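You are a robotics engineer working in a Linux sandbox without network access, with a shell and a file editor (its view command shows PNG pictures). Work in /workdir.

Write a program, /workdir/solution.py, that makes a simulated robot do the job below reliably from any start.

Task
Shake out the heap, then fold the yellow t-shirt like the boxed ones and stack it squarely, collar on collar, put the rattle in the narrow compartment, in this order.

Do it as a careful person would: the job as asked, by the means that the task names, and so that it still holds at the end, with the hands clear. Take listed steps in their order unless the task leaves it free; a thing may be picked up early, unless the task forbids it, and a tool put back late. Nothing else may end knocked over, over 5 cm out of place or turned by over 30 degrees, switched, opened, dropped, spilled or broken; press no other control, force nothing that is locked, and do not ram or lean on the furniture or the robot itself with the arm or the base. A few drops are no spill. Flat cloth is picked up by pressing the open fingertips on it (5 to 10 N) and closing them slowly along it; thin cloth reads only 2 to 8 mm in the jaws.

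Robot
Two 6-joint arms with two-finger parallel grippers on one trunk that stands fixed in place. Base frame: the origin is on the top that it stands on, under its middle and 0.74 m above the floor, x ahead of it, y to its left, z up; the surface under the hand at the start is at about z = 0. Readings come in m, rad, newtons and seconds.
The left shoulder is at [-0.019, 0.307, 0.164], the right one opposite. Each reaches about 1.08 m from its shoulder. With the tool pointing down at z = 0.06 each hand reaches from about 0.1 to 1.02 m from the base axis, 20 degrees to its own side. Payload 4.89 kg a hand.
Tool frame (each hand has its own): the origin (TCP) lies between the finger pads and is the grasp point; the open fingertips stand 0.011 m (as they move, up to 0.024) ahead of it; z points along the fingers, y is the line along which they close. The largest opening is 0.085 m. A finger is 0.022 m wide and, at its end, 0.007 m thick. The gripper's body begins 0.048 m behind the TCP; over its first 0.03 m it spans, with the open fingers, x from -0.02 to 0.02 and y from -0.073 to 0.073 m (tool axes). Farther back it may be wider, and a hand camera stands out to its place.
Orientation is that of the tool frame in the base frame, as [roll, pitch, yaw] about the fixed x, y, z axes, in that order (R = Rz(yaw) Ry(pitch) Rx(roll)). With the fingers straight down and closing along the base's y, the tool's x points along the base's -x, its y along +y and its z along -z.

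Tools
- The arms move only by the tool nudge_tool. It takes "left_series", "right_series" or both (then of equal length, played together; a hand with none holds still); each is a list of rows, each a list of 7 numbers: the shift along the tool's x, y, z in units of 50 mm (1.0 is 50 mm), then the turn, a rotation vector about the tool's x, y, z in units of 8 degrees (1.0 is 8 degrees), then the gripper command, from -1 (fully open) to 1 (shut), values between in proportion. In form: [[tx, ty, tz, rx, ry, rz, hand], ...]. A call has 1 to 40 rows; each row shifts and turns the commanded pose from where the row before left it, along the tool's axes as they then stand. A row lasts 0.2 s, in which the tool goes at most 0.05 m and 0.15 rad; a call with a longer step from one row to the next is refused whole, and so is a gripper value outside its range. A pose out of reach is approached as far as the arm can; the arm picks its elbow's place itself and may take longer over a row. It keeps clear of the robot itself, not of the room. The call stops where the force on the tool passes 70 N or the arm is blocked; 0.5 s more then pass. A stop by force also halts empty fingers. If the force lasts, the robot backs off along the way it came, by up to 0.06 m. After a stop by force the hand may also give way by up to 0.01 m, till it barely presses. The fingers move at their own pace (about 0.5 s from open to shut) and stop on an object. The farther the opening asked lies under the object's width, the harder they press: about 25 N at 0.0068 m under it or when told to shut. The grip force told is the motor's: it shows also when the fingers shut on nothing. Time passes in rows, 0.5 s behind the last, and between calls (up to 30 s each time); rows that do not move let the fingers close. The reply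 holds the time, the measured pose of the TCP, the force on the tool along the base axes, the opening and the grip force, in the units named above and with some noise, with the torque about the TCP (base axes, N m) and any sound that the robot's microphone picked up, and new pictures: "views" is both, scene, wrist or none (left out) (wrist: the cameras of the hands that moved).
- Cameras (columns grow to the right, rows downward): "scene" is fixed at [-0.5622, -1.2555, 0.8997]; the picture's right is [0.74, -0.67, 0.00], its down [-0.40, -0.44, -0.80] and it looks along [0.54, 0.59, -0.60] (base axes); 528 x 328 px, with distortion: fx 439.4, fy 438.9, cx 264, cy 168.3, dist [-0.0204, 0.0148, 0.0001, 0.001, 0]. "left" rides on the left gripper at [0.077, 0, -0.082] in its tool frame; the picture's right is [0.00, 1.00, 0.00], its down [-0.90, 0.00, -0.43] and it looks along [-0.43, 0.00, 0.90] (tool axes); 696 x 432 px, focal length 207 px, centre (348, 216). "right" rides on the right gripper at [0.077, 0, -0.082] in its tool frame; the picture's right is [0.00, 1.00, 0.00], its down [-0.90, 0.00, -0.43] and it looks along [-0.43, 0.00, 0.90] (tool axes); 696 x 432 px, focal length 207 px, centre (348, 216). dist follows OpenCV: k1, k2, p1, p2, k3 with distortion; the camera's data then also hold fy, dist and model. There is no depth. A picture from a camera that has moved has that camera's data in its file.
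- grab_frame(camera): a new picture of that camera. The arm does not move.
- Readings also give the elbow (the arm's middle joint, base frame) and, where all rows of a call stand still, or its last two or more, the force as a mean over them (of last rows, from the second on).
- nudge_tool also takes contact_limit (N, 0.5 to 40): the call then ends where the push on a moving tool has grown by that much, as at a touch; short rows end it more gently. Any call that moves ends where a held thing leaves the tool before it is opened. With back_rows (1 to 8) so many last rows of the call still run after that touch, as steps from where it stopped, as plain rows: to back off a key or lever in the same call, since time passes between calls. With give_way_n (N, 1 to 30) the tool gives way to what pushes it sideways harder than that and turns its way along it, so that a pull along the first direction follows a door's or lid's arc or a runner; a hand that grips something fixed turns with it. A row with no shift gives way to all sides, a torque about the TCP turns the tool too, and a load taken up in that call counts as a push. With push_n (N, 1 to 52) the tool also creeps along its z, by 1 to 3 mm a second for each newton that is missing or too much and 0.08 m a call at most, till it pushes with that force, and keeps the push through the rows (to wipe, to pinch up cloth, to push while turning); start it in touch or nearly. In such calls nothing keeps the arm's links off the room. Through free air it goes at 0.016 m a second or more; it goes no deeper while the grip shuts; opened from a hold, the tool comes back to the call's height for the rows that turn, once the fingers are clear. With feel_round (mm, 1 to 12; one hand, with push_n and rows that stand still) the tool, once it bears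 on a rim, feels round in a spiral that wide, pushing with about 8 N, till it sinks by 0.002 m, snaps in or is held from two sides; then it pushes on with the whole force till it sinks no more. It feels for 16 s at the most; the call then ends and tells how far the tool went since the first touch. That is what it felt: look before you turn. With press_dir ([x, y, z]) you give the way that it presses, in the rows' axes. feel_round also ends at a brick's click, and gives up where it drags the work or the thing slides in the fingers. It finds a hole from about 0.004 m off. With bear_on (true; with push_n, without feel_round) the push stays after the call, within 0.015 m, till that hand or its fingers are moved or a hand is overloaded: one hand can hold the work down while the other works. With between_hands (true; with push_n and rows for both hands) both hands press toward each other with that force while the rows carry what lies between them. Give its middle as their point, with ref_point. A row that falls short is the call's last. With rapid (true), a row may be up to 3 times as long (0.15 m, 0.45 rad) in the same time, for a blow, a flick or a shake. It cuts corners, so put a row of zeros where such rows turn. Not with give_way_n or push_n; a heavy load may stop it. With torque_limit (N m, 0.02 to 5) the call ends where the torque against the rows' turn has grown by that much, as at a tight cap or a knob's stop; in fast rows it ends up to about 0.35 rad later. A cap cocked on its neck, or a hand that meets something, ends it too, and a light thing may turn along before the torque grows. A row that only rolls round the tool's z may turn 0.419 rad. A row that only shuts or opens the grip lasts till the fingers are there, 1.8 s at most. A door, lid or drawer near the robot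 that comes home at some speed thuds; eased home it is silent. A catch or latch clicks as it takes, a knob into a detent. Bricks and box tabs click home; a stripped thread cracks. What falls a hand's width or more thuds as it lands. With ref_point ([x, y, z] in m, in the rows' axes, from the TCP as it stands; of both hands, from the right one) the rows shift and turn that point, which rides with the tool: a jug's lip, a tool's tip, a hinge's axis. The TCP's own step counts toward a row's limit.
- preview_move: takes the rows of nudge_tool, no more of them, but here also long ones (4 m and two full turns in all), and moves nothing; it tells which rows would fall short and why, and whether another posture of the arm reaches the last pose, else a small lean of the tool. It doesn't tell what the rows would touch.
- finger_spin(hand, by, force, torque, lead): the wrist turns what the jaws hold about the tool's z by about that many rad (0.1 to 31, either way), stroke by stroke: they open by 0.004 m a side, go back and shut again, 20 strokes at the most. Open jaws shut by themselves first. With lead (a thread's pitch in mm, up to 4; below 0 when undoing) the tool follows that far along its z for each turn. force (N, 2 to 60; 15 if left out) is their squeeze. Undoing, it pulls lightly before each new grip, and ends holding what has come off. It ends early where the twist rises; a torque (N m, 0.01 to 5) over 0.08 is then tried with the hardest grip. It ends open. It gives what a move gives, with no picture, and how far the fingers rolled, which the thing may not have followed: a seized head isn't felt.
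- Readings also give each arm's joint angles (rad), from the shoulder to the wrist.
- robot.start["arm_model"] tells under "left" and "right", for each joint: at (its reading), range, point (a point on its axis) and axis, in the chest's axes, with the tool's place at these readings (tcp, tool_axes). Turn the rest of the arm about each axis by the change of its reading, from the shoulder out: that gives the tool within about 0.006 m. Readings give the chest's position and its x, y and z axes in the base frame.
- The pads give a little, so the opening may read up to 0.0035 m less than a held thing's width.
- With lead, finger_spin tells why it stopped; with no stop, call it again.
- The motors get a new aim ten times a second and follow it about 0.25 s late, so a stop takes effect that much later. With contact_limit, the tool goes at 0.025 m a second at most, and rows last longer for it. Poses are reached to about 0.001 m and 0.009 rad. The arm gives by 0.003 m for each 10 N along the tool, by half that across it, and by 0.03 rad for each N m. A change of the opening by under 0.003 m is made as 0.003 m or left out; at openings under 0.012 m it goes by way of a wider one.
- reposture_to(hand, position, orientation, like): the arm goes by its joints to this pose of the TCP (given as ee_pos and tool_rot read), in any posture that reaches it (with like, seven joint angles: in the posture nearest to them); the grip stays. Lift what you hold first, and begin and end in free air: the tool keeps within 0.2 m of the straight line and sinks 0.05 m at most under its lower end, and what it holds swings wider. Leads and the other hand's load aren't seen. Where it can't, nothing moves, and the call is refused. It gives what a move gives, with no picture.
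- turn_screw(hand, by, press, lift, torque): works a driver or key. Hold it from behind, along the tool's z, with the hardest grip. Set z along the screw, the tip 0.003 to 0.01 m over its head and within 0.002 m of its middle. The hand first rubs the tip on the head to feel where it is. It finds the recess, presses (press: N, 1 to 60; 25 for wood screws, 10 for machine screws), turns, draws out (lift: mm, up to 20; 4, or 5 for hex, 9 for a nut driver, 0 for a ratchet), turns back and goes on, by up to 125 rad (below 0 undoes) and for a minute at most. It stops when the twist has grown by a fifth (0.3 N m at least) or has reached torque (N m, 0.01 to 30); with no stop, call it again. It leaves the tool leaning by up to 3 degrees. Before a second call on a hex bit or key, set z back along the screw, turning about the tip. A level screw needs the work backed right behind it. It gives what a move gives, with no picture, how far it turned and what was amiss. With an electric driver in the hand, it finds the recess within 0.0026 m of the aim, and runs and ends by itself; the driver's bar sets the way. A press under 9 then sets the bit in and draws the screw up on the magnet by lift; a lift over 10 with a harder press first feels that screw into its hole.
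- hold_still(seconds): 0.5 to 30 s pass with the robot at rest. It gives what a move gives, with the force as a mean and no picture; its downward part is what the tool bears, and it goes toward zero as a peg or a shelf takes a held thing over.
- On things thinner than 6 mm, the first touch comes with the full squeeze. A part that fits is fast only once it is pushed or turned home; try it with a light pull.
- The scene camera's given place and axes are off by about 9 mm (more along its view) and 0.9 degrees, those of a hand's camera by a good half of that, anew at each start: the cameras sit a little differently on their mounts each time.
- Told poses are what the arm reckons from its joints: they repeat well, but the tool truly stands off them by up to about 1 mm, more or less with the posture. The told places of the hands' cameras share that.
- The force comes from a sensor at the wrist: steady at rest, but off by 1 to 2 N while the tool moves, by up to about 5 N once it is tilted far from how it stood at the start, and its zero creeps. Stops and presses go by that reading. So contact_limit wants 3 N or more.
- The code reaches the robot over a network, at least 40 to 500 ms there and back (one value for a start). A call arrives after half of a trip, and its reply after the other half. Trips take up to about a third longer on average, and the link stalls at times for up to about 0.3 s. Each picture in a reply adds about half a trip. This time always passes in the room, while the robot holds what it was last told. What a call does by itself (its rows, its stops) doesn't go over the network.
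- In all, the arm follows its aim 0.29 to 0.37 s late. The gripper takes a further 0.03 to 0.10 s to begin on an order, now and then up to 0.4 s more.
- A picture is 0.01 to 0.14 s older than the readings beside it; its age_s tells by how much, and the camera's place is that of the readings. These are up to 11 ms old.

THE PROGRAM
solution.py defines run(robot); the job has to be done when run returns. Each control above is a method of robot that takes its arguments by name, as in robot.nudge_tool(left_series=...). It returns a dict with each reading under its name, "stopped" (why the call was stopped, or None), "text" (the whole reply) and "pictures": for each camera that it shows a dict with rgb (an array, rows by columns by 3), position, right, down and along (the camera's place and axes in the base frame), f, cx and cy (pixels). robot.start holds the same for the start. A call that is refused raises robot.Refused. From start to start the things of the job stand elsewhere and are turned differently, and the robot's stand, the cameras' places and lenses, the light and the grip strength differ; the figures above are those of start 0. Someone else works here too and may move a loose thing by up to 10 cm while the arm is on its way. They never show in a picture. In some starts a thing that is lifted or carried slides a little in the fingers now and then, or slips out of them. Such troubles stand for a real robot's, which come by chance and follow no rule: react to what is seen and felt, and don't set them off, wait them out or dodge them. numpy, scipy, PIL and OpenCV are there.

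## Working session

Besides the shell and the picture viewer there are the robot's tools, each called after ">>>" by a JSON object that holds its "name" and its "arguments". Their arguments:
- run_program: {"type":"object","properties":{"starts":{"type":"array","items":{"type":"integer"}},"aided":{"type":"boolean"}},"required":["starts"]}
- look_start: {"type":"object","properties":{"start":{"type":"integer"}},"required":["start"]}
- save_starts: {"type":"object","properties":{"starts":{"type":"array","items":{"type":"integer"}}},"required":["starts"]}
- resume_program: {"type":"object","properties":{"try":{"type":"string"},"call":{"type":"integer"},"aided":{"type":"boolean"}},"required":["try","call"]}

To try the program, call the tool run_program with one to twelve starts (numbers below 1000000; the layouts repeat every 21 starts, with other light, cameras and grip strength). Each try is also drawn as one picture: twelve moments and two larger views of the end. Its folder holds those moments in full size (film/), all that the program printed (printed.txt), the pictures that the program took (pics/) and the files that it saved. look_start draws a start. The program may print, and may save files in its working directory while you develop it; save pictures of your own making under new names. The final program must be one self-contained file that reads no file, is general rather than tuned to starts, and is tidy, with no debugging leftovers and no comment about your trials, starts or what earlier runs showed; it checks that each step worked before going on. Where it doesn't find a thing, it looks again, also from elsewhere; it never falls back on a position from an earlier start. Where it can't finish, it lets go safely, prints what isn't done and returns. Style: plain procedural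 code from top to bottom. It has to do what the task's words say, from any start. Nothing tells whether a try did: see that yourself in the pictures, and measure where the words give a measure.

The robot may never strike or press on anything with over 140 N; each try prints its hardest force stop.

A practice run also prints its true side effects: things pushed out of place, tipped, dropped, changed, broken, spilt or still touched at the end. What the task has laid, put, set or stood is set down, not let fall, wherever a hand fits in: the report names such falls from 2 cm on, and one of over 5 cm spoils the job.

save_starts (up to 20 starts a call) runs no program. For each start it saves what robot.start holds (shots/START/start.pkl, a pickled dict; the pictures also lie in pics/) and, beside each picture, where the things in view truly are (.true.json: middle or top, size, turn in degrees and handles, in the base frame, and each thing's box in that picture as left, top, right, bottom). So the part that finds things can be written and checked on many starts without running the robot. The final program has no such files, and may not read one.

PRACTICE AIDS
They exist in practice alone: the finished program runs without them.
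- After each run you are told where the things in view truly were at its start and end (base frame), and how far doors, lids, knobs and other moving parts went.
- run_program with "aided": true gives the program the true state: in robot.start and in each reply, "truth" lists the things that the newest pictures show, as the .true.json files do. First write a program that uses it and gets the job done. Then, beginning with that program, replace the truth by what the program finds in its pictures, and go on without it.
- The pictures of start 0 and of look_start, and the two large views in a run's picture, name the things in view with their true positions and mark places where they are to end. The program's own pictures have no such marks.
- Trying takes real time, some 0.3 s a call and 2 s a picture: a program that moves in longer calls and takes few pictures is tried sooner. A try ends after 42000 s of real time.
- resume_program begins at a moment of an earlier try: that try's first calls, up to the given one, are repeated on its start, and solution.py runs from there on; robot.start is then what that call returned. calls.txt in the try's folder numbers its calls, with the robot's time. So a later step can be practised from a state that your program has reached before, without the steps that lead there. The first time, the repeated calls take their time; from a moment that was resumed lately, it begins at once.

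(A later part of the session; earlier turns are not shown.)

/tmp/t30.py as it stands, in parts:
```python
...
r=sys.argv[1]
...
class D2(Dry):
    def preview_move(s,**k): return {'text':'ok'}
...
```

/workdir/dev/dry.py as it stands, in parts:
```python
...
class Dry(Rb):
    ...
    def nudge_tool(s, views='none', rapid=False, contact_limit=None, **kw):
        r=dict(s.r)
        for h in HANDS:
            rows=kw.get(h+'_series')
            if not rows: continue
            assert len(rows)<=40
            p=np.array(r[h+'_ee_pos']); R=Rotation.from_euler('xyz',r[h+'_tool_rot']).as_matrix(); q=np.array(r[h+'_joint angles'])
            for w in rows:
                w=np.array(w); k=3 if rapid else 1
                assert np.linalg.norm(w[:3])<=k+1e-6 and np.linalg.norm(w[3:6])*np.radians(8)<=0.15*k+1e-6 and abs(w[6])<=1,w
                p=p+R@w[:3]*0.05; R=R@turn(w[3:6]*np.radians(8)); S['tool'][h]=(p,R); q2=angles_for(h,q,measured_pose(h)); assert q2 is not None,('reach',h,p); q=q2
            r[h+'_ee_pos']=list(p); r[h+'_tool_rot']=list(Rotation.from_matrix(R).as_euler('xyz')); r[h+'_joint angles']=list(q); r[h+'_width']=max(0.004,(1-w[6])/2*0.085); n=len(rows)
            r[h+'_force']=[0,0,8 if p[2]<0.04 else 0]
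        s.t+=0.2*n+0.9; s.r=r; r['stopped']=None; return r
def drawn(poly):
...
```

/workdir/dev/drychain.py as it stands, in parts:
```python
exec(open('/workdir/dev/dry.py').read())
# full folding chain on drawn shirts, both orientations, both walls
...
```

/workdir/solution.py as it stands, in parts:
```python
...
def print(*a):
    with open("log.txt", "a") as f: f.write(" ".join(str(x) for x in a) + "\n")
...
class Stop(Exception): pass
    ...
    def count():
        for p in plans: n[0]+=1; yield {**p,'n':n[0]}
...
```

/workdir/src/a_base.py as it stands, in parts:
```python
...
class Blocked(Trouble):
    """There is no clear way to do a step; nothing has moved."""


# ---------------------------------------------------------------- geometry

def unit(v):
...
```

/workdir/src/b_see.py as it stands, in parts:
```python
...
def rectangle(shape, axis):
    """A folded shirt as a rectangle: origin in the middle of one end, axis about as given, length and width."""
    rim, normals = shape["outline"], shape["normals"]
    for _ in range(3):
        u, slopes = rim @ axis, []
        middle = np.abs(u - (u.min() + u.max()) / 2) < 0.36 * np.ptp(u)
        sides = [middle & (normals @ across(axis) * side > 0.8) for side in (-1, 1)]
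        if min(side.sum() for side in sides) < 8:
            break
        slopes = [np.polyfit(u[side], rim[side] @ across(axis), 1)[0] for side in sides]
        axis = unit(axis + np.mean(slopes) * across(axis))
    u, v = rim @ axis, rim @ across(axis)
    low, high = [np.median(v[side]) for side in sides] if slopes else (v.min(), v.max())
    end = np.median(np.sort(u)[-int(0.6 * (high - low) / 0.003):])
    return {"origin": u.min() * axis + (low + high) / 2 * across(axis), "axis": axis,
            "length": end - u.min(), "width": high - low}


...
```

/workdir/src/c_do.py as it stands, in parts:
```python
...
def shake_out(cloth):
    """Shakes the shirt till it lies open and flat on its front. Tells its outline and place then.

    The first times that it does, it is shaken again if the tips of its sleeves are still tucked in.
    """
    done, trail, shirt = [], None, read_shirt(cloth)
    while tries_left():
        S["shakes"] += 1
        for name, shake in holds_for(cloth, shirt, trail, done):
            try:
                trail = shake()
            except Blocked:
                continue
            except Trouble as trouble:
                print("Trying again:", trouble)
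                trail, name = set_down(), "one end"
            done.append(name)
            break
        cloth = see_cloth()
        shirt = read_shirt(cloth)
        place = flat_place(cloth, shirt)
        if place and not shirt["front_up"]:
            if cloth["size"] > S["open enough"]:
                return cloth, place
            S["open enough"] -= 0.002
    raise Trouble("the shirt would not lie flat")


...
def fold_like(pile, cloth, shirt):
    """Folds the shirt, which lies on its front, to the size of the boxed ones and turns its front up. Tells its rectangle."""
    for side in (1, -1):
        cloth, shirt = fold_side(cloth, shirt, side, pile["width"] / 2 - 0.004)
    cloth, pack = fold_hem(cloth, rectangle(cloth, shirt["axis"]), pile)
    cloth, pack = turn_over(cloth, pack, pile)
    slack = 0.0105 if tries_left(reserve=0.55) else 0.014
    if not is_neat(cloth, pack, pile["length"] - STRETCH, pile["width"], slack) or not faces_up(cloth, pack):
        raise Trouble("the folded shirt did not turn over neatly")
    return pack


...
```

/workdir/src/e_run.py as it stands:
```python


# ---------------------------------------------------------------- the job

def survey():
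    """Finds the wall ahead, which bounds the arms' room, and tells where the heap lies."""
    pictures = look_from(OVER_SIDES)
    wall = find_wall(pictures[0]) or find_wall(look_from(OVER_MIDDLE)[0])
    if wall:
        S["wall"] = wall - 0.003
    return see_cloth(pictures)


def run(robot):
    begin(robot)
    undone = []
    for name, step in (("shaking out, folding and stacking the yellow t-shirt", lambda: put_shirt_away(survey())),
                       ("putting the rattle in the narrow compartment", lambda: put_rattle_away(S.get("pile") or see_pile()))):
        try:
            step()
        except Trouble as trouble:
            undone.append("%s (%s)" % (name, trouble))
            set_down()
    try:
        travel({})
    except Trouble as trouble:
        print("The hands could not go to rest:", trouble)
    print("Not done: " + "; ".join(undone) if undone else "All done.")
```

```bash
cd /workdir; python3 - <<'E'
def sub(f,a,b):
    s=open(f).read(); assert s.count(a)==1,(f,a,s.count(a)); open(f,'w').write(s.replace(a,b))
B='src/b_see.py'
sub(B,'''    rim, normals = shape["outline"], shape["normals"]
    for _ in range(3):
        u, slopes = rim @ axis, []
''','''    rim, normals = shape["outline"], shape["normals"]
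    for _ in range(3):
        u, slopes = rim @ axis, []
''')
sub('src/a_base.py','''    """There is no clear way to do a step; nothing has moved."""
''','''    """There is no clear way to do a step; nothing has moved."""


TROUBLES = (Trouble, ValueError)             # the latter comes of an outline that is too odd to measure
''')
sub('src/c_do.py','''        except Trouble as trouble:
            print("Starting over:", trouble)''','''        except TROUBLES as trouble:
            print("Starting over:", trouble)''')
sub('src/e_run.py','''        except Trouble as trouble:
            undone''','''        except TROUBLES as trouble:
            undone''')
sub('src/d_rattle.py','''        except Trouble as trouble:
            print("Trying again:", trouble)''','''        except TROUBLES as trouble:
            print("Trying again:", trouble)''')
sub('src/c_do.py','''    """Folds the shirt, which lies on its front, to the size of the boxed ones and turns its front up. Tells its rectangle."""''','''    """Folds the shirt, which lies on its front, to the size of the boxed ones and turns its front up. Tells its rectangle.

    While there is ample time to begin again, less is allowed to stick out.
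    """''')
sub('dev/dry.py',"r['stopped']=None; return r","r['stopped']=None; r['text']=''; return r\n    def preview_move(s,**k): return {'text':'ok'}")
E
cat src/[a-y]_*.py > solution.py; python3 /tmp/undef.py; sed -n '/^def set_down/,/^def floor_at/p;/^def first_clear/,/^def press/p;/^def put_shirt_away/,/^# ---/p;/^def run/,$p' solution.py; timeout 400 python3 /tmp/t30.py 024_start424 2>&1 | grep -v "pic " | tail -32
```

```text
unused tcp arm_balls
unused tool arm_balls
unused row move
unused every in_reach
unused length resample
unused normals rectangle
unused middle rectangle
unused z find_pile
unused sample find_compartment
unused drift closing
unused grip plans
unused middle plans
unused options plans
unused splay plans
unused yaw plans
unused tilt plans
unused grip plans
unused splay plans
unused options plans
unused rim end_grips
def first_clear(plans):
    """Of several plans, each with "spots" to go down on and a "path" to follow from there, one that is clear."""
    best = None
    for plan in plans:
        hover = {hand: spot + at(z=0.025, xy=0, yaw=0, lean=0, grip=0, pace=0) for hand, spot in plan["spots"].items()}
        down = {hand: [np.r_[spot[:7], 0.013]] for hand, spot in plan["spots"].items()}
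        found = route(hover, chain(down, plan["path"]))
        if found and (best is None or found[1] > best["room"] + 0.002) and in_reach(chain(found[0], down, plan["path"])):
            best = {**plan, "way": chain(found[0], down), "room": found[1]}
        if best and best["room"] > 0.008:
            break
    if best is None:
        raise Blocked("no clear way to take hold of the cloth")
    return best


def press(plan):
def set_down():
    """Lays down what the hands still hold and leaves them open and clear. Tells the way it trails, if one hand drew it out."""
    def holders():
        return [hand for hand in HANDS if S["squeeze"][hand] > 3 and holding([hand])]

    S["pose"].update({hand: measured_pose(hand) for hand in HANDS})
    if len(holders()) == 1 and S["pose"][holders()[0]][2] > 0.15:
        hand, other = HANDS if holders() == ["left"] else HANDS[::-1]
        for yaw in (S["pose"][hand][3], 0):
            path = chain({other: [at(z=max(S["pose"][other][2], 0.13), grip=WIDE), REST[other]]},
                         {hand: [at(z=max(S["pose"][hand][2], 0.25)), at((0.35, MIDDLE + 0.25 * SIDE[hand]), 0.3, yaw, (0, 0)),
                                 hanging(hand, yaw)] + drawing_out(hand, yaw)})
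            with suppress(Trouble):
                if holders() and clearance(path) > 0.002:
                    move(path)
                    return (0, -SIDE[hand])
    lower = {hand: [at(z=0.018, pace=0.01 if S["pose"][hand][2] < 0.15 else 0.047)] for hand in holders()}
    with suppress(Trouble):
        if lower:
            move(lower, contact_limit=6.0)
    with suppress(Trouble):
        move({hand: [at(grip=max(S["pose"][hand][6], 0.04)), at(z=max(S["pose"][hand][2], 0.13))] for hand in HANDS})
    return None


def floor_at(place):
def put_shirt_away(cloth):
    """Shakes out, folds and stacks the shirt. Where that comes out untidy, it begins again while there is time to finish."""
    S.update({"pile": see_pile(), "shakes": 0, "open enough": 0.130})
    cloth = see_cloth(look_at(cloth["inside"].mean(0)))
    while tries_left():
        try:
            pack = fold_like(S["pile"], *shake_out(cloth or see_cloth()))
            S["pile"] = see_pile()
            stack(pack, S["pile"])
            cloth, neat = see_stack(S["pile"])
            if neat:
                return
            if not tries_left(reserve=0.25):
                break
            print("Starting over: the shirt does not lie neatly on the pile")
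        except TROUBLES as trouble:
            print("Starting over:", trouble)
            set_down()
            cloth, S["shakes"] = None, S["shakes"] + 2
    raise Trouble("the shirt would not come out neat")


# ---------------------------------------------------------------- putting the rattle away
def run(robot):
    begin(robot)
    undone = []
    for name, step in (("shaking out, folding and stacking the yellow t-shirt", lambda: put_shirt_away(survey())),
                       ("putting the rattle in the narrow compartment", lambda: put_rattle_away(S.get("pile") or see_pile()))):
        try:
            step()
        except TROUBLES as trouble:
            undone.append("%s (%s)" % (name, trouble))
            set_down()
    try:
        travel({})
    except Trouble as trouble:
        print("The hands could not go to rest:", trouble)
    print("Not done: " + "; ".join(undone) if undone else "All done.")
shake_by_one_end
   -> 
shake_by_far_ends
   -> 
shake_by_hem
   -> 
shake_by_hem
   -> 
fold_side
   -> 
fold_side
   -> 
fold_hem
   -> 
turn_over
   -> 
tow
   -> 
see_stack
   -> True
put_rattle_away
Trying again: the fingers missed the rattle
   -> 
All done.
```

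```bash
cd /workdir; rm -rf dev/src_027; cp -r src dev/src_027; cp solution.py dev/solution_027.py
```

```text
(no output)
```

>>> {"name": "run_program", "arguments": {"starts": [525,526,527,531,534,536,537,539,540,542,543,545]}}

```text
start 525: the program ran to its end; ended at 821 s after 315 calls; force stops 0; side effects: none; picture: runs/027_start525/film.png
truly, at the start (base frame, m): yellow t-shirt middle [0.573, -0.659, 0.028], its own corners (two of the hem, then the upper outer ends) [[0.508, -0.649, 0.002], [0.547, -0.732, 0.002], [0.58, -0.755, 0.001], [0.519, -0.583, 0.001]], the middle of its top edge [0.674, -0.667, 0.002], 20% lying open; rattle middle [0.109, -0.004, 0.016], turned -118.0 degrees; narrow compartment top [0.045, -0.776, 0.004], turned -90.0 degrees; folded red t-shirt middle [0.218, -0.779, 0.035], turned -90.0 degrees; folded green t-shirt middle [0.225, -0.778, 0.014], turned -91.0 degrees; keepsake box middle [0.182, -0.777, 0.015], turned -90.0 degrees; light switch rocker middle [0.734, -0.9, 0.403], turned to 7.0 degrees (shut -7.0, open 7.0)
truly, at the end (base frame, m): yellow t-shirt middle [0.211, -0.779, 0.059], its own corners (two of the hem, then the upper outer ends) [[0.303, -0.705, 0.059], [0.316, -0.848, 0.051], [0.241, -0.806, 0.05], [0.227, -0.724, 0.065]], the middle of its top edge [0.324, -0.777, 0.047], 29% lying open; rattle middle [0.046, -0.764, 0.02], turned 90.0 degrees; narrow compartment top [0.045, -0.776, 0.004], turned -90.0 degrees; folded red t-shirt middle [0.218, -0.78, 0.035], turned -90.0 degrees; folded green t-shirt middle [0.225, -0.778, 0.014], turned -91.0 degrees
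truly, parts that move: light switch rocker turns from -7 (shut) to 7 (open) degrees: 7 at the start, 7 to 7 on the way, 7 at the end
Starting over: the shirt does not lie neatly on the pile
All done.

start 526: the program ran to its end; ended at 300 s after 112 calls; force stops 0; side effects: none; picture: runs/027_start526/film.png
truly, at the start (base frame, m): yellow t-shirt middle [0.552, -0.71, 0.028], its own corners (two of the hem, then the upper outer ends) [[0.496, -0.676, 0.002], [0.5, -0.767, 0.002], [0.522, -0.802, 0.001], [0.532, -0.619, 0.001]], the middle of its top edge [0.642, -0.757, 0.002], 20% lying open; rattle middle [0.03, 0.112, 0.016], turned -144.0 degrees; narrow compartment top [0.007, -0.677, 0.004], turned -100.0 degrees; folded red t-shirt middle [0.177, -0.708, 0.035], turned -99.0 degrees; folded green t-shirt middle [0.184, -0.714, 0.014], turned -100.0 degrees; keepsake box middle [0.142, -0.7, 0.015], turned -100.0 degrees; light switch rocker middle [0.684, -0.85, 0.403], turned to 7.0 degrees (shut -7.0, open 7.0)
truly, at the end (base frame, m): yellow t-shirt middle [0.178, -0.707, 0.06], its own corners (two of the hem, then the upper outer ends) [[0.283, -0.624, 0.048], [0.272, -0.789, 0.055], [0.202, -0.79, 0.056], [0.223, -0.735, 0.063]], the middle of its top edge [0.288, -0.71, 0.047], 27% lying open; rattle middle [0.015, -0.662, 0.02], turned -100.0 degrees; narrow compartment top [0.007, -0.677, 0.004], turned -100.0 degrees; folded red t-shirt middle [0.177, -0.708, 0.035], turned -99.0 degrees; folded green t-shirt middle [0.184, -0.714, 0.014], turned -100.0 degrees; keepsake box middle [0.142, -0.7, 0.015], turned -100.0 degrees
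truly, parts that move: light switch rocker turns from -7 (shut) to 7 (open) degrees: 7 at the start, 7 to 7 on the way, 7 at the end
All done.

start 527: the program ran to its end; ended at 595 s after 225 calls; force stops 0; side effects: none; picture: runs/027_start527/film.png
truly, at the start (base frame, m): yellow t-shirt middle [0.553, -0.654, 0.028], its own corners (two of the hem, then the upper outer ends) [[0.49, -0.635, 0.002], [0.519, -0.723, 0.002], [0.549, -0.75, 0.001], [0.51, -0.571, 0.001]], the middle of its top edge [0.653, -0.674, 0.002], 20% lying open; rattle middle [0.047, 0.137, 0.016], turned -155.0 degrees; narrow compartment top [0.067, -0.681, 0.004], turned -91.0 degrees; folded red t-shirt middle [0.24, -0.688, 0.035], turned -91.0 degrees; folded green t-shirt middle [0.247, -0.688, 0.014], turned -92.0 degrees; light switch rocker middle [0.734, -0.8, 0.403], turned to 7.0 degrees (shut -7.0, open 7.0); keepsake box middle [0.205, -0.685, 0.015], turned -91.0 degrees
truly, at the end (base frame, m): yellow t-shirt middle [0.228, -0.682, 0.059], its own corners (two of the hem, then the upper outer ends) [[0.326, -0.609, 0.064], [0.343, -0.75, 0.054], [0.251, -0.733, 0.058], [0.251, -0.627, 0.055]], the middle of its top edge [0.334, -0.672, 0.05], 28% lying open; rattle middle [0.067, -0.676, 0.02], turned -90.0 degrees; narrow compartment top [0.067, -0.681, 0.004], turned -91.0 degrees; folded red t-shirt middle [0.24, -0.688, 0.035], turned -91.0 degrees; folded green t-shirt middle [0.247, -0.688, 0.014], turned -92.0 degrees; keepsake box middle [0.205, -0.685, 0.015], turned -91.0 degrees
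truly, parts that move: light switch rocker turns from -7 (shut) to 7 (open) degrees: 7 at the start, 7 to 7 on the way, 7 at the end
Starting over: the folded shirt did not turn over neatly
All done.

start 531: the program ran to its end; ended at 326 s after 145 calls; force stops 0; side effects: none; picture: runs/027_start531/film.png
truly, at the start (base frame, m): yellow t-shirt middle [0.483, -0.837, 0.028], its own corners (two of the hem, then the upper outer ends) [[0.417, -0.841, 0.002], [0.473, -0.914, 0.002], [0.51, -0.93, 0.001], [0.414, -0.774, 0.001]], the middle of its top edge [0.584, -0.824, 0.002], 20% lying open; rattle middle [0.006, -0.093, 0.016], turned 16.0 degrees; narrow compartment top [0.037, -0.811, 0.004], turned -83.0 degrees; folded red t-shirt middle [0.208, -0.792, 0.035], turned -82.0 degrees; folded green t-shirt middle [0.217, -0.785, 0.014], turned -84.0 degrees
truly, at the end (base frame, m): yellow t-shirt middle [0.201, -0.789, 0.059], its own corners (two of the hem, then the upper outer ends) [[0.299, -0.719, 0.049], [0.298, -0.821, 0.055], [0.214, -0.831, 0.054], [0.231, -0.747, 0.054]], the middle of its top edge [0.311, -0.777, 0.047], 27% lying open; rattle middle [0.037, -0.782, 0.02], turned -83.0 degrees; narrow compartment top [0.037, -0.811, 0.004], turned -83.0 degrees
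truly, parts that move: light switch rocker turns from -7 (shut) to 7 (open) degrees: 7 at the start, 7 to 7 on the way, 7 at the end
All done.

start 534: the program ran to its end; ended at 613 s after 253 calls; force stops 0; side effects: none; picture: runs/027_start534/film.png
truly, at the start (base frame, m): yellow t-shirt middle [0.548, -0.707, 0.028], its own corners (two of the hem, then the upper outer ends) [[0.483, -0.701, 0.002], [0.526, -0.782, 0.002], [0.561, -0.803, 0.001], [0.49, -0.634, 0.001]], the middle of its top edge [0.65, -0.71, 0.002], 21% lying open; rattle middle [0.065, 0.129, 0.016], turned -1.0 degrees; narrow compartment top [0.028, -0.685, 0.004], turned -91.0 degrees; folded red t-shirt middle [0.2, -0.69, 0.035], turned -90.0 degrees; folded green t-shirt middle [0.208, -0.689, 0.014], turned -91.0 degrees; keepsake box middle [0.165, -0.687, 0.015], turned -91.0 degrees
truly, at the end (base frame, m): yellow t-shirt middle [0.188, -0.693, 0.059], its own corners (two of the hem, then the upper outer ends) [[0.292, -0.63, 0.061], [0.291, -0.729, 0.055], [0.194, -0.759, 0.06], [0.237, -0.703, 0.057]], the middle of its top edge [0.299, -0.714, 0.053], 27% lying open; rattle middle [0.028, -0.665, 0.02], turned 90.0 degrees; narrow compartment top [0.028, -0.685, 0.004], turned -91.0 degrees; folded red t-shirt middle [0.199, -0.69, 0.035], turned -90.0 degrees; folded green t-shirt middle [0.207, -0.689, 0.014], turned -91.0 degrees; keepsake box middle [0.165, -0.687, 0.015], turned -91.0 degrees
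truly, parts that move: light switch rocker turns from -7 (shut) to 7 (open) degrees: 7 at the start, 7 to 7 on the way, 7 at the end
Starting over: the folded shirt did not turn over neatly
Starting over: the sides are not folded neatly
Trying again: a move ended early: stopped in row 5 (right hand): the held thing left the tool; the commanded pose is now the measured one
All done.

start 536: the program ran to its end; ended at 298 s after 128 calls; force stops 0; side effects: none; picture: runs/027_start536/film.png
truly, at the start (base frame, m): yellow t-shirt middle [0.545, -0.575, 0.028], its own corners (two of the hem, then the upper outer ends) [[0.488, -0.543, 0.002], [0.495, -0.635, 0.002], [0.518, -0.668, 0.001], [0.522, -0.485, 0.001]], the middle of its top edge [0.637, -0.619, 0.002], 20% lying open; narrow compartment top [0.049, -0.659, 0.004], turned -88.0 degrees; folded red t-shirt middle [0.222, -0.654, 0.035], turned -87.0 degrees; folded green t-shirt middle [0.231, -0.651, 0.014], turned -88.0 degrees; keepsake box middle [0.186, -0.654, 0.015], turned -88.0 degrees; light switch rocker middle [0.734, -0.8, 0.403], turned to 7.0 degrees (shut -7.0, open 7.0)
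truly, at the end (base frame, m): yellow t-shirt middle [0.211, -0.645, 0.061], its own corners (two of the hem, then the upper outer ends) [[0.317, -0.602, 0.057], [0.313, -0.661, 0.055], [0.227, -0.668, 0.063], [0.215, -0.605, 0.064]], the middle of its top edge [0.319, -0.636, 0.05], 25% lying open; rattle middle [0.048, -0.636, 0.02], turned -87.0 degrees; narrow compartment top [0.049, -0.659, 0.004], turned -88.0 degrees; folded red t-shirt middle [0.222, -0.654, 0.035], turned -87.0 degrees; folded green t-shirt middle [0.231, -0.651, 0.014], turned -88.0 degrees; keepsake box middle [0.186, -0.654, 0.015], turned -88.0 degrees
truly, parts that move: light switch rocker turns from -7 (shut) to 7 (open) degrees: 7 at the start, 7 to 7 on the way, 7 at the end
All done.

start 537: the program ran to its end; ended at 381 s after 166 calls; force stops 0; side effects: none; picture: runs/027_start537/film.png
truly, at the start (base frame, m): yellow t-shirt middle [0.544, -0.663, 0.028], its own corners (two of the hem, then the upper outer ends) [[0.493, -0.622, 0.002], [0.485, -0.713, 0.002], [0.502, -0.75, 0.001], [0.536, -0.57, 0.001]], the middle of its top edge [0.627, -0.721, 0.002], 20% lying open; rattle middle [0.083, -0.029, 0.016], turned -88.0 degrees; narrow compartment top [0.03, -0.743, 0.004], turned -98.0 degrees; light switch rocker middle [0.734, -0.9, 0.403], turned to 7.0 degrees (shut -7.0, open 7.0)
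truly, at the end (base frame, m): yellow t-shirt middle [0.191, -0.763, 0.059], its own corners (two of the hem, then the upper outer ends) [[0.296, -0.735, 0.053], [0.282, -0.842, 0.056], [0.214, -0.804, 0.053], [0.198, -0.712, 0.063]], the middle of its top edge [0.299, -0.769, 0.048], 27% lying open; rattle middle [0.034, -0.733, 0.02], turned 82.0 degrees; narrow compartment top [0.03, -0.743, 0.004], turned -98.0 degrees; folded red t-shirt middle [0.2, -0.768, 0.035], turned -97.0 degrees; folded green t-shirt middle [0.207, -0.773, 0.014], turned -98.0 degrees
truly, parts that move: light switch rocker turns from -7 (shut) to 7 (open) degrees: 7 at the start, 7 to 7 on the way, 7 at the end
Starting over: the sides are not folded neatly
All done.

start 539: the program ran to its end; ended at 1364 s after 488 calls; force stops 0; side effects: none; picture: runs/027_start539/film.png
truly, at the start (base frame, m): yellow t-shirt middle [0.511, -0.773, 0.028], its own corners (two of the hem, then the upper outer ends) [[0.454, -0.741, 0.002], [0.461, -0.832, 0.002], [0.484, -0.866, 0.001], [0.488, -0.683, 0.001]], the middle of its top edge [0.603, -0.817, 0.002], 20% lying open; rattle middle [0.105, 0.062, 0.016], turned -84.0 degrees; narrow compartment top [0.057, -0.673, 0.004], turned -100.0 degrees; folded red t-shirt middle [0.226, -0.705, 0.035], turned -99.0 degrees; folded green t-shirt middle [0.233, -0.711, 0.014], turned -101.0 degrees; keepsake box middle [0.192, -0.697, 0.015], turned -100.0 degrees
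truly, at the end (base frame, m): yellow t-shirt middle [0.228, -0.696, 0.058], its own corners (two of the hem, then the upper outer ends) [[0.333, -0.647, 0.057], [0.335, -0.778, 0.059], [0.236, -0.696, 0.05], [0.247, -0.628, 0.059]], the middle of its top edge [0.331, -0.713, 0.053], 28% lying open; rattle middle [0.062, -0.675, 0.02], turned 80.0 degrees; narrow compartment top [0.057, -0.673, 0.004], turned -100.0 degrees; folded red t-shirt middle [0.225, -0.705, 0.035], turned -100.0 degrees; folded green t-shirt middle [0.232, -0.711, 0.014], turned -101.0 degrees; keepsake box middle [0.192, -0.697, 0.015], turned -100.0 degrees
truly, parts that move: light switch rocker turns from -7 (shut) to 7 (open) degrees: 7 at the start, 7 to 7 on the way, 7 at the end
Starting over: a move ended early: stopped in row 6 (right hand): the held thing left the tool; the commanded pose is now the measured one
Starting over: the folded shirt did not turn over neatly
Starting over: the shirt does not lie neatly on the pile
Starting over: the folded shirt did not turn over neatly
Starting over: the sides are not folded neatly
All done.

start 540: the program ran to its end; ended at 349 s after 133 calls; force stops 1, the hardest at 89 N; side effects: none; picture: runs/027_start540/film.png
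truly, at the start (base frame, m): yellow t-shirt middle [0.586, -0.601, 0.028], its own corners (two of the hem, then the upper outer ends) [[0.522, -0.588, 0.002], [0.556, -0.672, 0.002], [0.589, -0.697, 0.001], [0.536, -0.522, 0.001]], the middle of its top edge [0.687, -0.613, 0.002], 20% lying open; rattle middle [0.05, 0.136, 0.016], turned -124.0 degrees; narrow compartment top [0.099, -0.651, 0.004], turned -95.0 degrees
truly, at the end (base frame, m): yellow t-shirt middle [0.27, -0.661, 0.058], its own corners (two of the hem, then the upper outer ends) [[0.374, -0.573, 0.052], [0.367, -0.735, 0.058], [0.289, -0.645, 0.054], [0.277, -0.623, 0.057]], the middle of its top edge [0.38, -0.666, 0.047], 28% lying open; rattle middle [0.106, -0.642, 0.02], turned 85.0 degrees; narrow compartment top [0.099, -0.651, 0.004], turned -95.0 degrees; folded red t-shirt middle [0.271, -0.669, 0.035], turned -95.0 degrees; folded green t-shirt middle [0.278, -0.672, 0.014], turned -96.0 degrees; keepsake box middle [0.236, -0.664, 0.015], turned -95.0 degrees
truly, parts that move: light switch rocker turns from -7 (shut) to 7 (open) degrees: 7 at the start, 7 to 7 on the way, 7 at the end
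Trying again: a move ended early: stopped in row 2 (right hand): the force on the tool passed its limit at 89 N (the readings are from after the stop); the commanded pose is now the measured one
All done.

start 542: the program ran to its end; ended at 373 s after 135 calls; force stops 1, the hardest at 95 N; side effects: none; picture: runs/027_start542/film.png
truly, at the start (base frame, m): yellow t-shirt middle [0.589, -0.648, 0.028], its own corners (two of the hem, then the upper outer ends) [[0.523, -0.653, 0.002], [0.58, -0.725, 0.002], [0.618, -0.74, 0.001], [0.519, -0.586, 0.001]], the middle of its top edge [0.689, -0.633, 0.002], 21% lying open; rattle middle [0.096, 0.118, 0.016], turned 56.0 degrees; narrow compartment top [0.035, -0.664, 0.004], turned -87.0 degrees; folded red t-shirt middle [0.208, -0.657, 0.035], turned -86.0 degrees; folded green t-shirt middle [0.217, -0.653, 0.014], turned -88.0 degrees; keepsake box middle [0.172, -0.657, 0.015], turned -87.0 degrees
truly, at the end (base frame, m): yellow t-shirt middle [0.196, -0.661, 0.059], its own corners (two of the hem, then the upper outer ends) [[0.295, -0.595, 0.067], [0.309, -0.701, 0.056], [0.22, -0.711, 0.055], [0.195, -0.615, 0.056]], the middle of its top edge [0.302, -0.649, 0.051], 26% lying open; rattle middle [0.032, -0.65, 0.02], turned -86.0 degrees; narrow compartment top [0.035, -0.664, 0.004], turned -87.0 degrees; folded red t-shirt middle [0.207, -0.657, 0.035], turned -86.0 degrees; folded green t-shirt middle [0.217, -0.653, 0.014], turned -88.0 degrees; keepsake box middle [0.172, -0.657, 0.015], turned -87.0 degrees
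truly, parts that move: light switch rocker turns from -7 (shut) to 7 (open) degrees: 7 at the start, 7 to 7 on the way, 7 at the end
Trying again: a move ended early: stopped in row 3 (right hand): the force on the tool passed its limit at 95 N (the readings are from after the stop); the commanded pose is now the measured one
All done.

start 543: the program ran to its end; ended at 745 s after 310 calls; force stops 0; side effects: none; picture: runs/027_start543/film.png
truly, at the start (base frame, m): yellow t-shirt middle [0.588, -0.674, 0.028], its own corners (two of the hem, then the upper outer ends) [[0.53, -0.643, 0.002], [0.54, -0.734, 0.002], [0.564, -0.767, 0.001], [0.563, -0.584, 0.001]], the middle of its top edge [0.681, -0.715, 0.002], 20% lying open; rattle middle [0.103, 0.037, 0.016], turned -86.0 degrees; narrow compartment top [0.103, -0.742, 0.004], turned -97.0 degrees; folded red t-shirt middle [0.274, -0.767, 0.035], turned -97.0 degrees; folded green t-shirt middle [0.281, -0.772, 0.014], turned -98.0 degrees; keepsake box middle [0.239, -0.76, 0.015], turned -97.0 degrees
truly, at the end (base frame, m): yellow t-shirt middle [0.268, -0.767, 0.059], its own corners (two of the hem, then the upper outer ends) [[0.373, -0.713, 0.053], [0.363, -0.847, 0.058], [0.268, -0.782, 0.051], [0.311, -0.727, 0.054]], the middle of its top edge [0.374, -0.797, 0.049], 28% lying open; rattle middle [0.107, -0.73, 0.02], turned 83.0 degrees; narrow compartment top [0.103, -0.742, 0.004], turned -97.0 degrees; folded red t-shirt middle [0.274, -0.767, 0.035], turned -97.0 degrees; folded green t-shirt middle [0.281, -0.772, 0.014], turned -98.0 degrees; keepsake box middle [0.239, -0.76, 0.015], turned -97.0 degrees
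truly, parts that move: light switch rocker turns from -7 (shut) to 7 (open) degrees: 7 at the start, 7 to 7 on the way, 7 at the end
Starting over: a side would not stay folded
Starting over: the sides are not folded neatly
All done.

start 545: the program ran to its end; ended at 475 s after 183 calls; force stops 0; side effects: none; picture: runs/027_start545/film.png
truly, at the start (base frame, m): yellow t-shirt middle [0.468, -0.613, 0.028], its own corners (two of the hem, then the upper outer ends) [[0.415, -0.574, 0.002], [0.413, -0.666, 0.002], [0.432, -0.702, 0.001], [0.455, -0.52, 0.001]], the middle of its top edge [0.555, -0.666, 0.002], 21% lying open; rattle middle [0.059, 0.119, 0.016], turned 170.0 degrees; narrow compartment top [0.051, -0.707, 0.004], turned -95.0 degrees; folded red t-shirt middle [0.223, -0.726, 0.035], turned -95.0 degrees; folded green t-shirt middle [0.23, -0.73, 0.014], turned -96.0 degrees
truly, at the end (base frame, m): yellow t-shirt middle [0.215, -0.719, 0.059], its own corners (two of the hem, then the upper outer ends) [[0.318, -0.665, 0.061], [0.32, -0.747, 0.052], [0.253, -0.726, 0.06], [0.227, -0.685, 0.061]], the middle of its top edge [0.321, -0.728, 0.052], 26% lying open; rattle middle [0.051, -0.696, 0.02], turned 85.0 degrees; narrow compartment top [0.051, -0.707, 0.004], turned -95.0 degrees; folded red t-shirt middle [0.221, -0.726, 0.035], turned -94.0 degrees; folded green t-shirt middle [0.229, -0.729, 0.014], turned -96.0 degrees; keepsake box middle [0.188, -0.721, 0.015], turned -95.0 degrees
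truly, parts that move: light switch rocker turns from -7 (shut) to 7 (open) degrees: 7 at the start, 7 to 7 on the way, 7 at the end
Trying again: a move ended early: stopped in row 6 (right hand): the held thing left the tool; the commanded pose is now the measured one
All done.
```

```bash
cd /workdir; cmp solution.py dev/solution_027.py && echo same; python3 dev/stacks.py 027
```

```text
same
027_start525 338_right.png pile 0.224 x 0.185 pack 0.231 x 0.183 edges mm: collar +4 fold +5 sides +7 +10 turn -0.6 out 10 print [0.152 0.003]
027_start526 115_right.png pile 0.229 x 0.186 pack 0.230 x 0.186 edges mm: collar +8 fold -1 sides +11 -3 turn 2.9 out 5 print [ 0.147 -0.009]
027_start527 243_right.png pile 0.227 x 0.188 pack 0.230 x 0.179 edges mm: collar -4 fold +14 sides +15 -0 turn 1.9 out 13 print [ 0.154 -0.006]
027_start531 132_right.png pile 0.229 x 0.187 pack 0.236 x 0.181 edges mm: collar +4 fold +6 sides +9 -5 turn 0.1 out 7 print [ 0.153 -0.008]
027_start534 257_right.png pile 0.225 x 0.186 pack 0.226 x 0.178 edges mm: collar -4 fold +8 sides -3 +7 turn -1.5 out 8 print [0.147 0.01 ]
027_start536 132_right.png pile 0.226 x 0.187 pack 0.221 x 0.170 edges mm: collar -3 fold +2 sides +3 -13 turn 1.3 out 5 print [0.148 0.001]
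027_start537 171_right.png pile 0.226 x 0.186 pack 0.229 x 0.172 edges mm: collar -5 fold +6 sides -0 +10 turn -4.1 out 12 print [ 0.15  -0.008]
027_start539 532_right.png pile 0.226 x 0.187 pack 0.220 x 0.185 edges mm: collar +6 fold -8 sides +7 -4 turn 1.9 out 3 print [ 0.149 -0.005]
027_start540 139_right.png pile 0.226 x 0.187 pack 0.224 x 0.186 edges mm: collar +7 fold -0 sides +16 -4 turn 4.7 out 8 print [0.15  0.004]
027_start542 142_right.png pile 0.228 x 0.188 pack 0.224 x 0.179 edges mm: collar -7 fold +5 sides +5 +0 turn 1.9 out 7 print [0.155 0.005]
027_start543 332_right.png pile 0.225 x 0.185 pack 0.227 x 0.182 edges mm: collar +7 fold -2 sides +6 +4 turn 0.9 out 7 print [0.152 0.002]
027_start545 198_right.png pile 0.227 x 0.186 pack 0.225 x 0.172 edges mm: collar +2 fold +2 sides +6 -6 turn 2.3 out 7 print [0.151 0.01 ]
```

View /workdir/v/stacks_027.png

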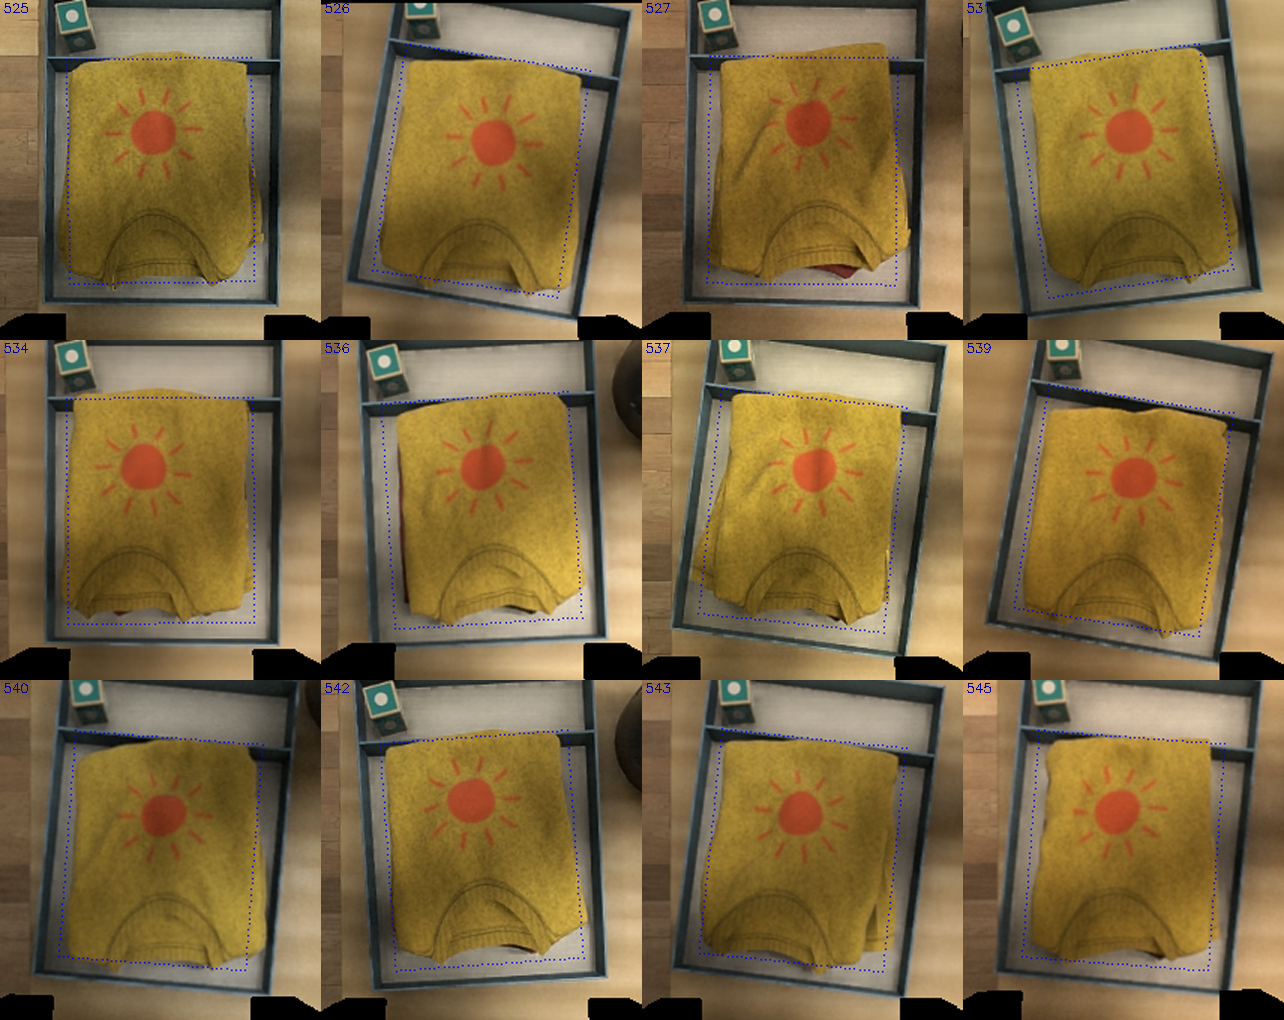

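```bash
cd /workdir; for s in 540 542; do echo == $s; awk '{printf "%s:%s:%s ", $1,$2,substr($4,1,1)}' runs/027_start$s/calls.txt; echo; ls runs/027_start$s/pics | grep png | tr '\n' ' '; echo; done; for s in 525 526 527 531 534 536 537 539 540 542 543 545; do echo $s $(stat -c %y runs/027_start$s/film.png | cut -c1-19) $(ls -t --time-style=full-iso -l runs/027_start$s/pics | sed -n 2p | awk '{print $7}' | cut -c1-8) $(tail -1 runs/027_start$s/calls.txt); done
```

```text
== 540
1:3.0:n 2:3.2:g 3:3.6:g 4:6.5:n 5:6.7:g 6:8.6:n 7:8.9:g 8:11.7:n 9:12.0:g 10:12.7:p 11:18.4:n 12:24.4:n 13:26.8:n 14:33.9:n 15:38.0:n 16:38.2:g 17:38.5:g 18:39.4:p 19:42.2:n 20:46.7:n 21:48.8:n 22:53.7:n 23:59.0:n 24:61.4:n 25:61.6:g 26:62.0:g 27:62.8:p 28:68.1:n 29:72.9:n 30:75.4:n 31:82.4:n 32:86.5:n 33:86.7:g 34:87.1:g 35:87.9:p 36:90.9:n 37:94.4:n 38:97.5:n 39:102.4:n 40:107.7:n 41:110.2:n 42:110.4:g 43:110.7:g 44:111.6:p 45:114.8:n 46:119.0:n 47:123.1:n 48:128.1:n 49:130.4:n 50:130.7:g 51:131.0:g 52:132.6:p 53:132.9:p 54:136.3:n 55:137.4:n 56:139.3:n 57:141.9:n 58:142.2:g 59:142.5:g 60:143.9:p 61:144.3:p 62:147.5:n 63:151.6:n 64:156.0:n 65:161.3:n 66:164.6:n 67:164.9:g 68:165.2:g 69:166.1:p 70:171.2:n 71:173.3:n 72:177.3:n 73:183.4:n 74:183.7:g 75:184.0:g 76:184.6:p 77:189.1:n 78:191.3:n 79:196.4:n 80:200.0:n 81:200.3:g 82:200.6:g 83:202.3:p 84:206.2:n 85:209.0:n 86:214.2:n 87:218.0:n 88:218.3:g 89:218.9:p 90:223.9:n 91:224.9:n 92:227.0:n 93:233.9:n 94:237.5:n 95:237.8:g 96:243.7:n 97:243.9:g 98:245.9:n 99:246.1:g 100:250.3:n 101:250.6:g 102:252.3:p 103:256.9:n 104:259.5:n 105:268.4:n 106:273.0:n 107:277.4:n 108:282.5:n 109:282.7:g 110:285.0:n 111:285.3:g 112:291.8:n 113:292.0:g 114:293.6:p 115:295.7:p 116:302.2:n 117:302.4:g 118:305.1:n 119:309.2:n 120:311.2:n 121:313.4:n 122:316.9:n 123:317.2:g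 124:318.2:p 125:325.5:n 126:325.8:g 127:328.3:n 128:336.7:n 129:338.6:n 130:340.9:n 131:344.7:n 132:345.0:g 133:348.8:n 
000_left.png 000_right.png 000_scene.png 002_left.png 003_right.png 006_right.png 008_right.png 011_right.png 021_left.png 022_right.png 034_left.png 035_right.png 045_left.png 046_right.png 058_left.png 059_right.png 068_left.png 069_right.png 077_left.png 078_right.png 089_left.png 090_right.png 098_left.png 099_right.png 106_left.png 107_right.png 114_right.png 123_right.png 125_right.png 127_right.png 130_right.png 139_right.png 142_right.png 144_right.png 149_left.png 155_right.png 159_right.png 166_right.png 
== 542
1:2.9:n 2:3.4:g 3:4.2:g 4:7.4:n 5:7.9:g 6:10.3:n 7:10.8:g 8:14.1:n 9:14.5:g 10:15.7:p 11:18.8:n 12:26.3:n 13:29.1:n 14:36.5:n 15:40.2:n 16:40.7:g 17:41.4:g 18:42.6:p 19:45.8:n 20:49.5:n 21:52.0:n 22:57.2:n 23:62.8:n 24:66.3:n 25:66.7:g 26:67.6:g 27:68.8:p 28:73.6:n 29:79.1:n 30:81.8:n 31:89.2:n 32:93.5:n 33:94.0:g 34:94.8:g 35:95.9:p 36:100.1:n 37:103.9:n 38:107.1:n 39:111.5:n 40:117.1:n 41:119.6:n 42:120.2:g 43:120.9:g 44:122.1:p 45:125.6:n 46:130.1:n 47:133.7:n 48:139.0:n 49:141.9:n 50:142.4:g 51:143.1:g 52:145.0:p 53:145.6:p 54:150.2:n 55:151.7:n 56:153.8:n 57:157.4:n 58:157.9:g 59:158.6:g 60:160.5:p 61:161.0:p 62:165.2:n 63:169.6:n 64:174.3:n 65:180.7:n 66:184.3:n 67:184.8:g 68:185.5:g 69:186.9:p 70:194.0:n 71:196.3:n 72:201.0:n 73:207.3:n 74:207.8:g 75:208.6:g 76:209.5:p 77:214.4:n 78:216.8:n 79:221.7:n 80:225.6:n 81:226.1:g 82:226.8:g 83:228.3:p 84:229.1:p 85:233.3:n 86:235.8:n 87:240.9:n 88:244.9:n 89:245.4:g 90:246.3:p 91:251.7:n 92:253.1:n 93:255.4:n 94:261.8:n 95:265.7:n 96:266.1:g 97:271.6:n 98:272.1:g 99:274.4:n 100:275.0:g 101:280.6:n 102:281.1:g 103:282.8:p 104:283.3:p 105:288.1:n 106:289.4:n 107:292.4:n 108:301.5:n 109:304.6:n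 110:309.4:n 111:313.9:n 112:314.3:g 113:317.1:n 114:317.6:g 115:323.9:n 116:324.5:g 117:326.5:p 118:329.9:n 119:330.3:g 120:333.3:n 121:336.8:n 122:339.1:n 123:341.6:n 124:344.7:n 125:345.3:g 126:346.6:p 127:349.9:n 128:350.4:g 129:353.4:n 130:360.5:n 131:362.6:n 132:365.2:n 133:369.1:n 134:369.6:g 135:373.2:n 
000_left.png 000_right.png 000_scene.png 002_left.png 003_right.png 006_right.png 008_right.png 011_right.png 020_left.png 021_right.png 033_left.png 034_right.png 044_left.png 045_right.png 057_left.png 058_right.png 068_left.png 069_right.png 077_left.png 078_right.png 089_left.png 090_right.png 098_left.png 099_right.png 106_left.png 107_right.png 115_right.png 124_right.png 126_right.png 128_right.png 131_right.png 142_right.png 144_right.png 147_right.png 150_right.png 157_right.png 160_right.png 167_right.png 
525 1970-01-01 00:00:00 00:00:00 315 821.1 s nudge_tool
526 1970-01-01 00:00:00 00:00:00 112 299.7 s nudge_tool
527 1970-01-01 00:00:00 00:00:00 225 594.6 s nudge_tool
531 1970-01-01 00:00:00 00:00:00 145 325.7 s nudge_tool
534 1970-01-01 00:00:00 00:00:00 253 612.9 s nudge_tool
536 1970-01-01 00:00:00 00:00:00 128 298.2 s nudge_tool
537 1970-01-01 00:00:00 00:00:00 166 380.8 s nudge_tool
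539 1970-01-01 00:00:00 00:00:00 488 1364.3 s nudge_tool
540 1970-01-01 00:00:00 00:00:00 133 348.8 s nudge_tool
542 1970-01-01 00:00:00 00:00:00 135 373.2 s nudge_tool
543 1970-01-01 00:00:00 00:00:00 310 744.6 s nudge_tool
545 1970-01-01 00:00:00 00:00:00 183 474.9 s nudge_tool
```

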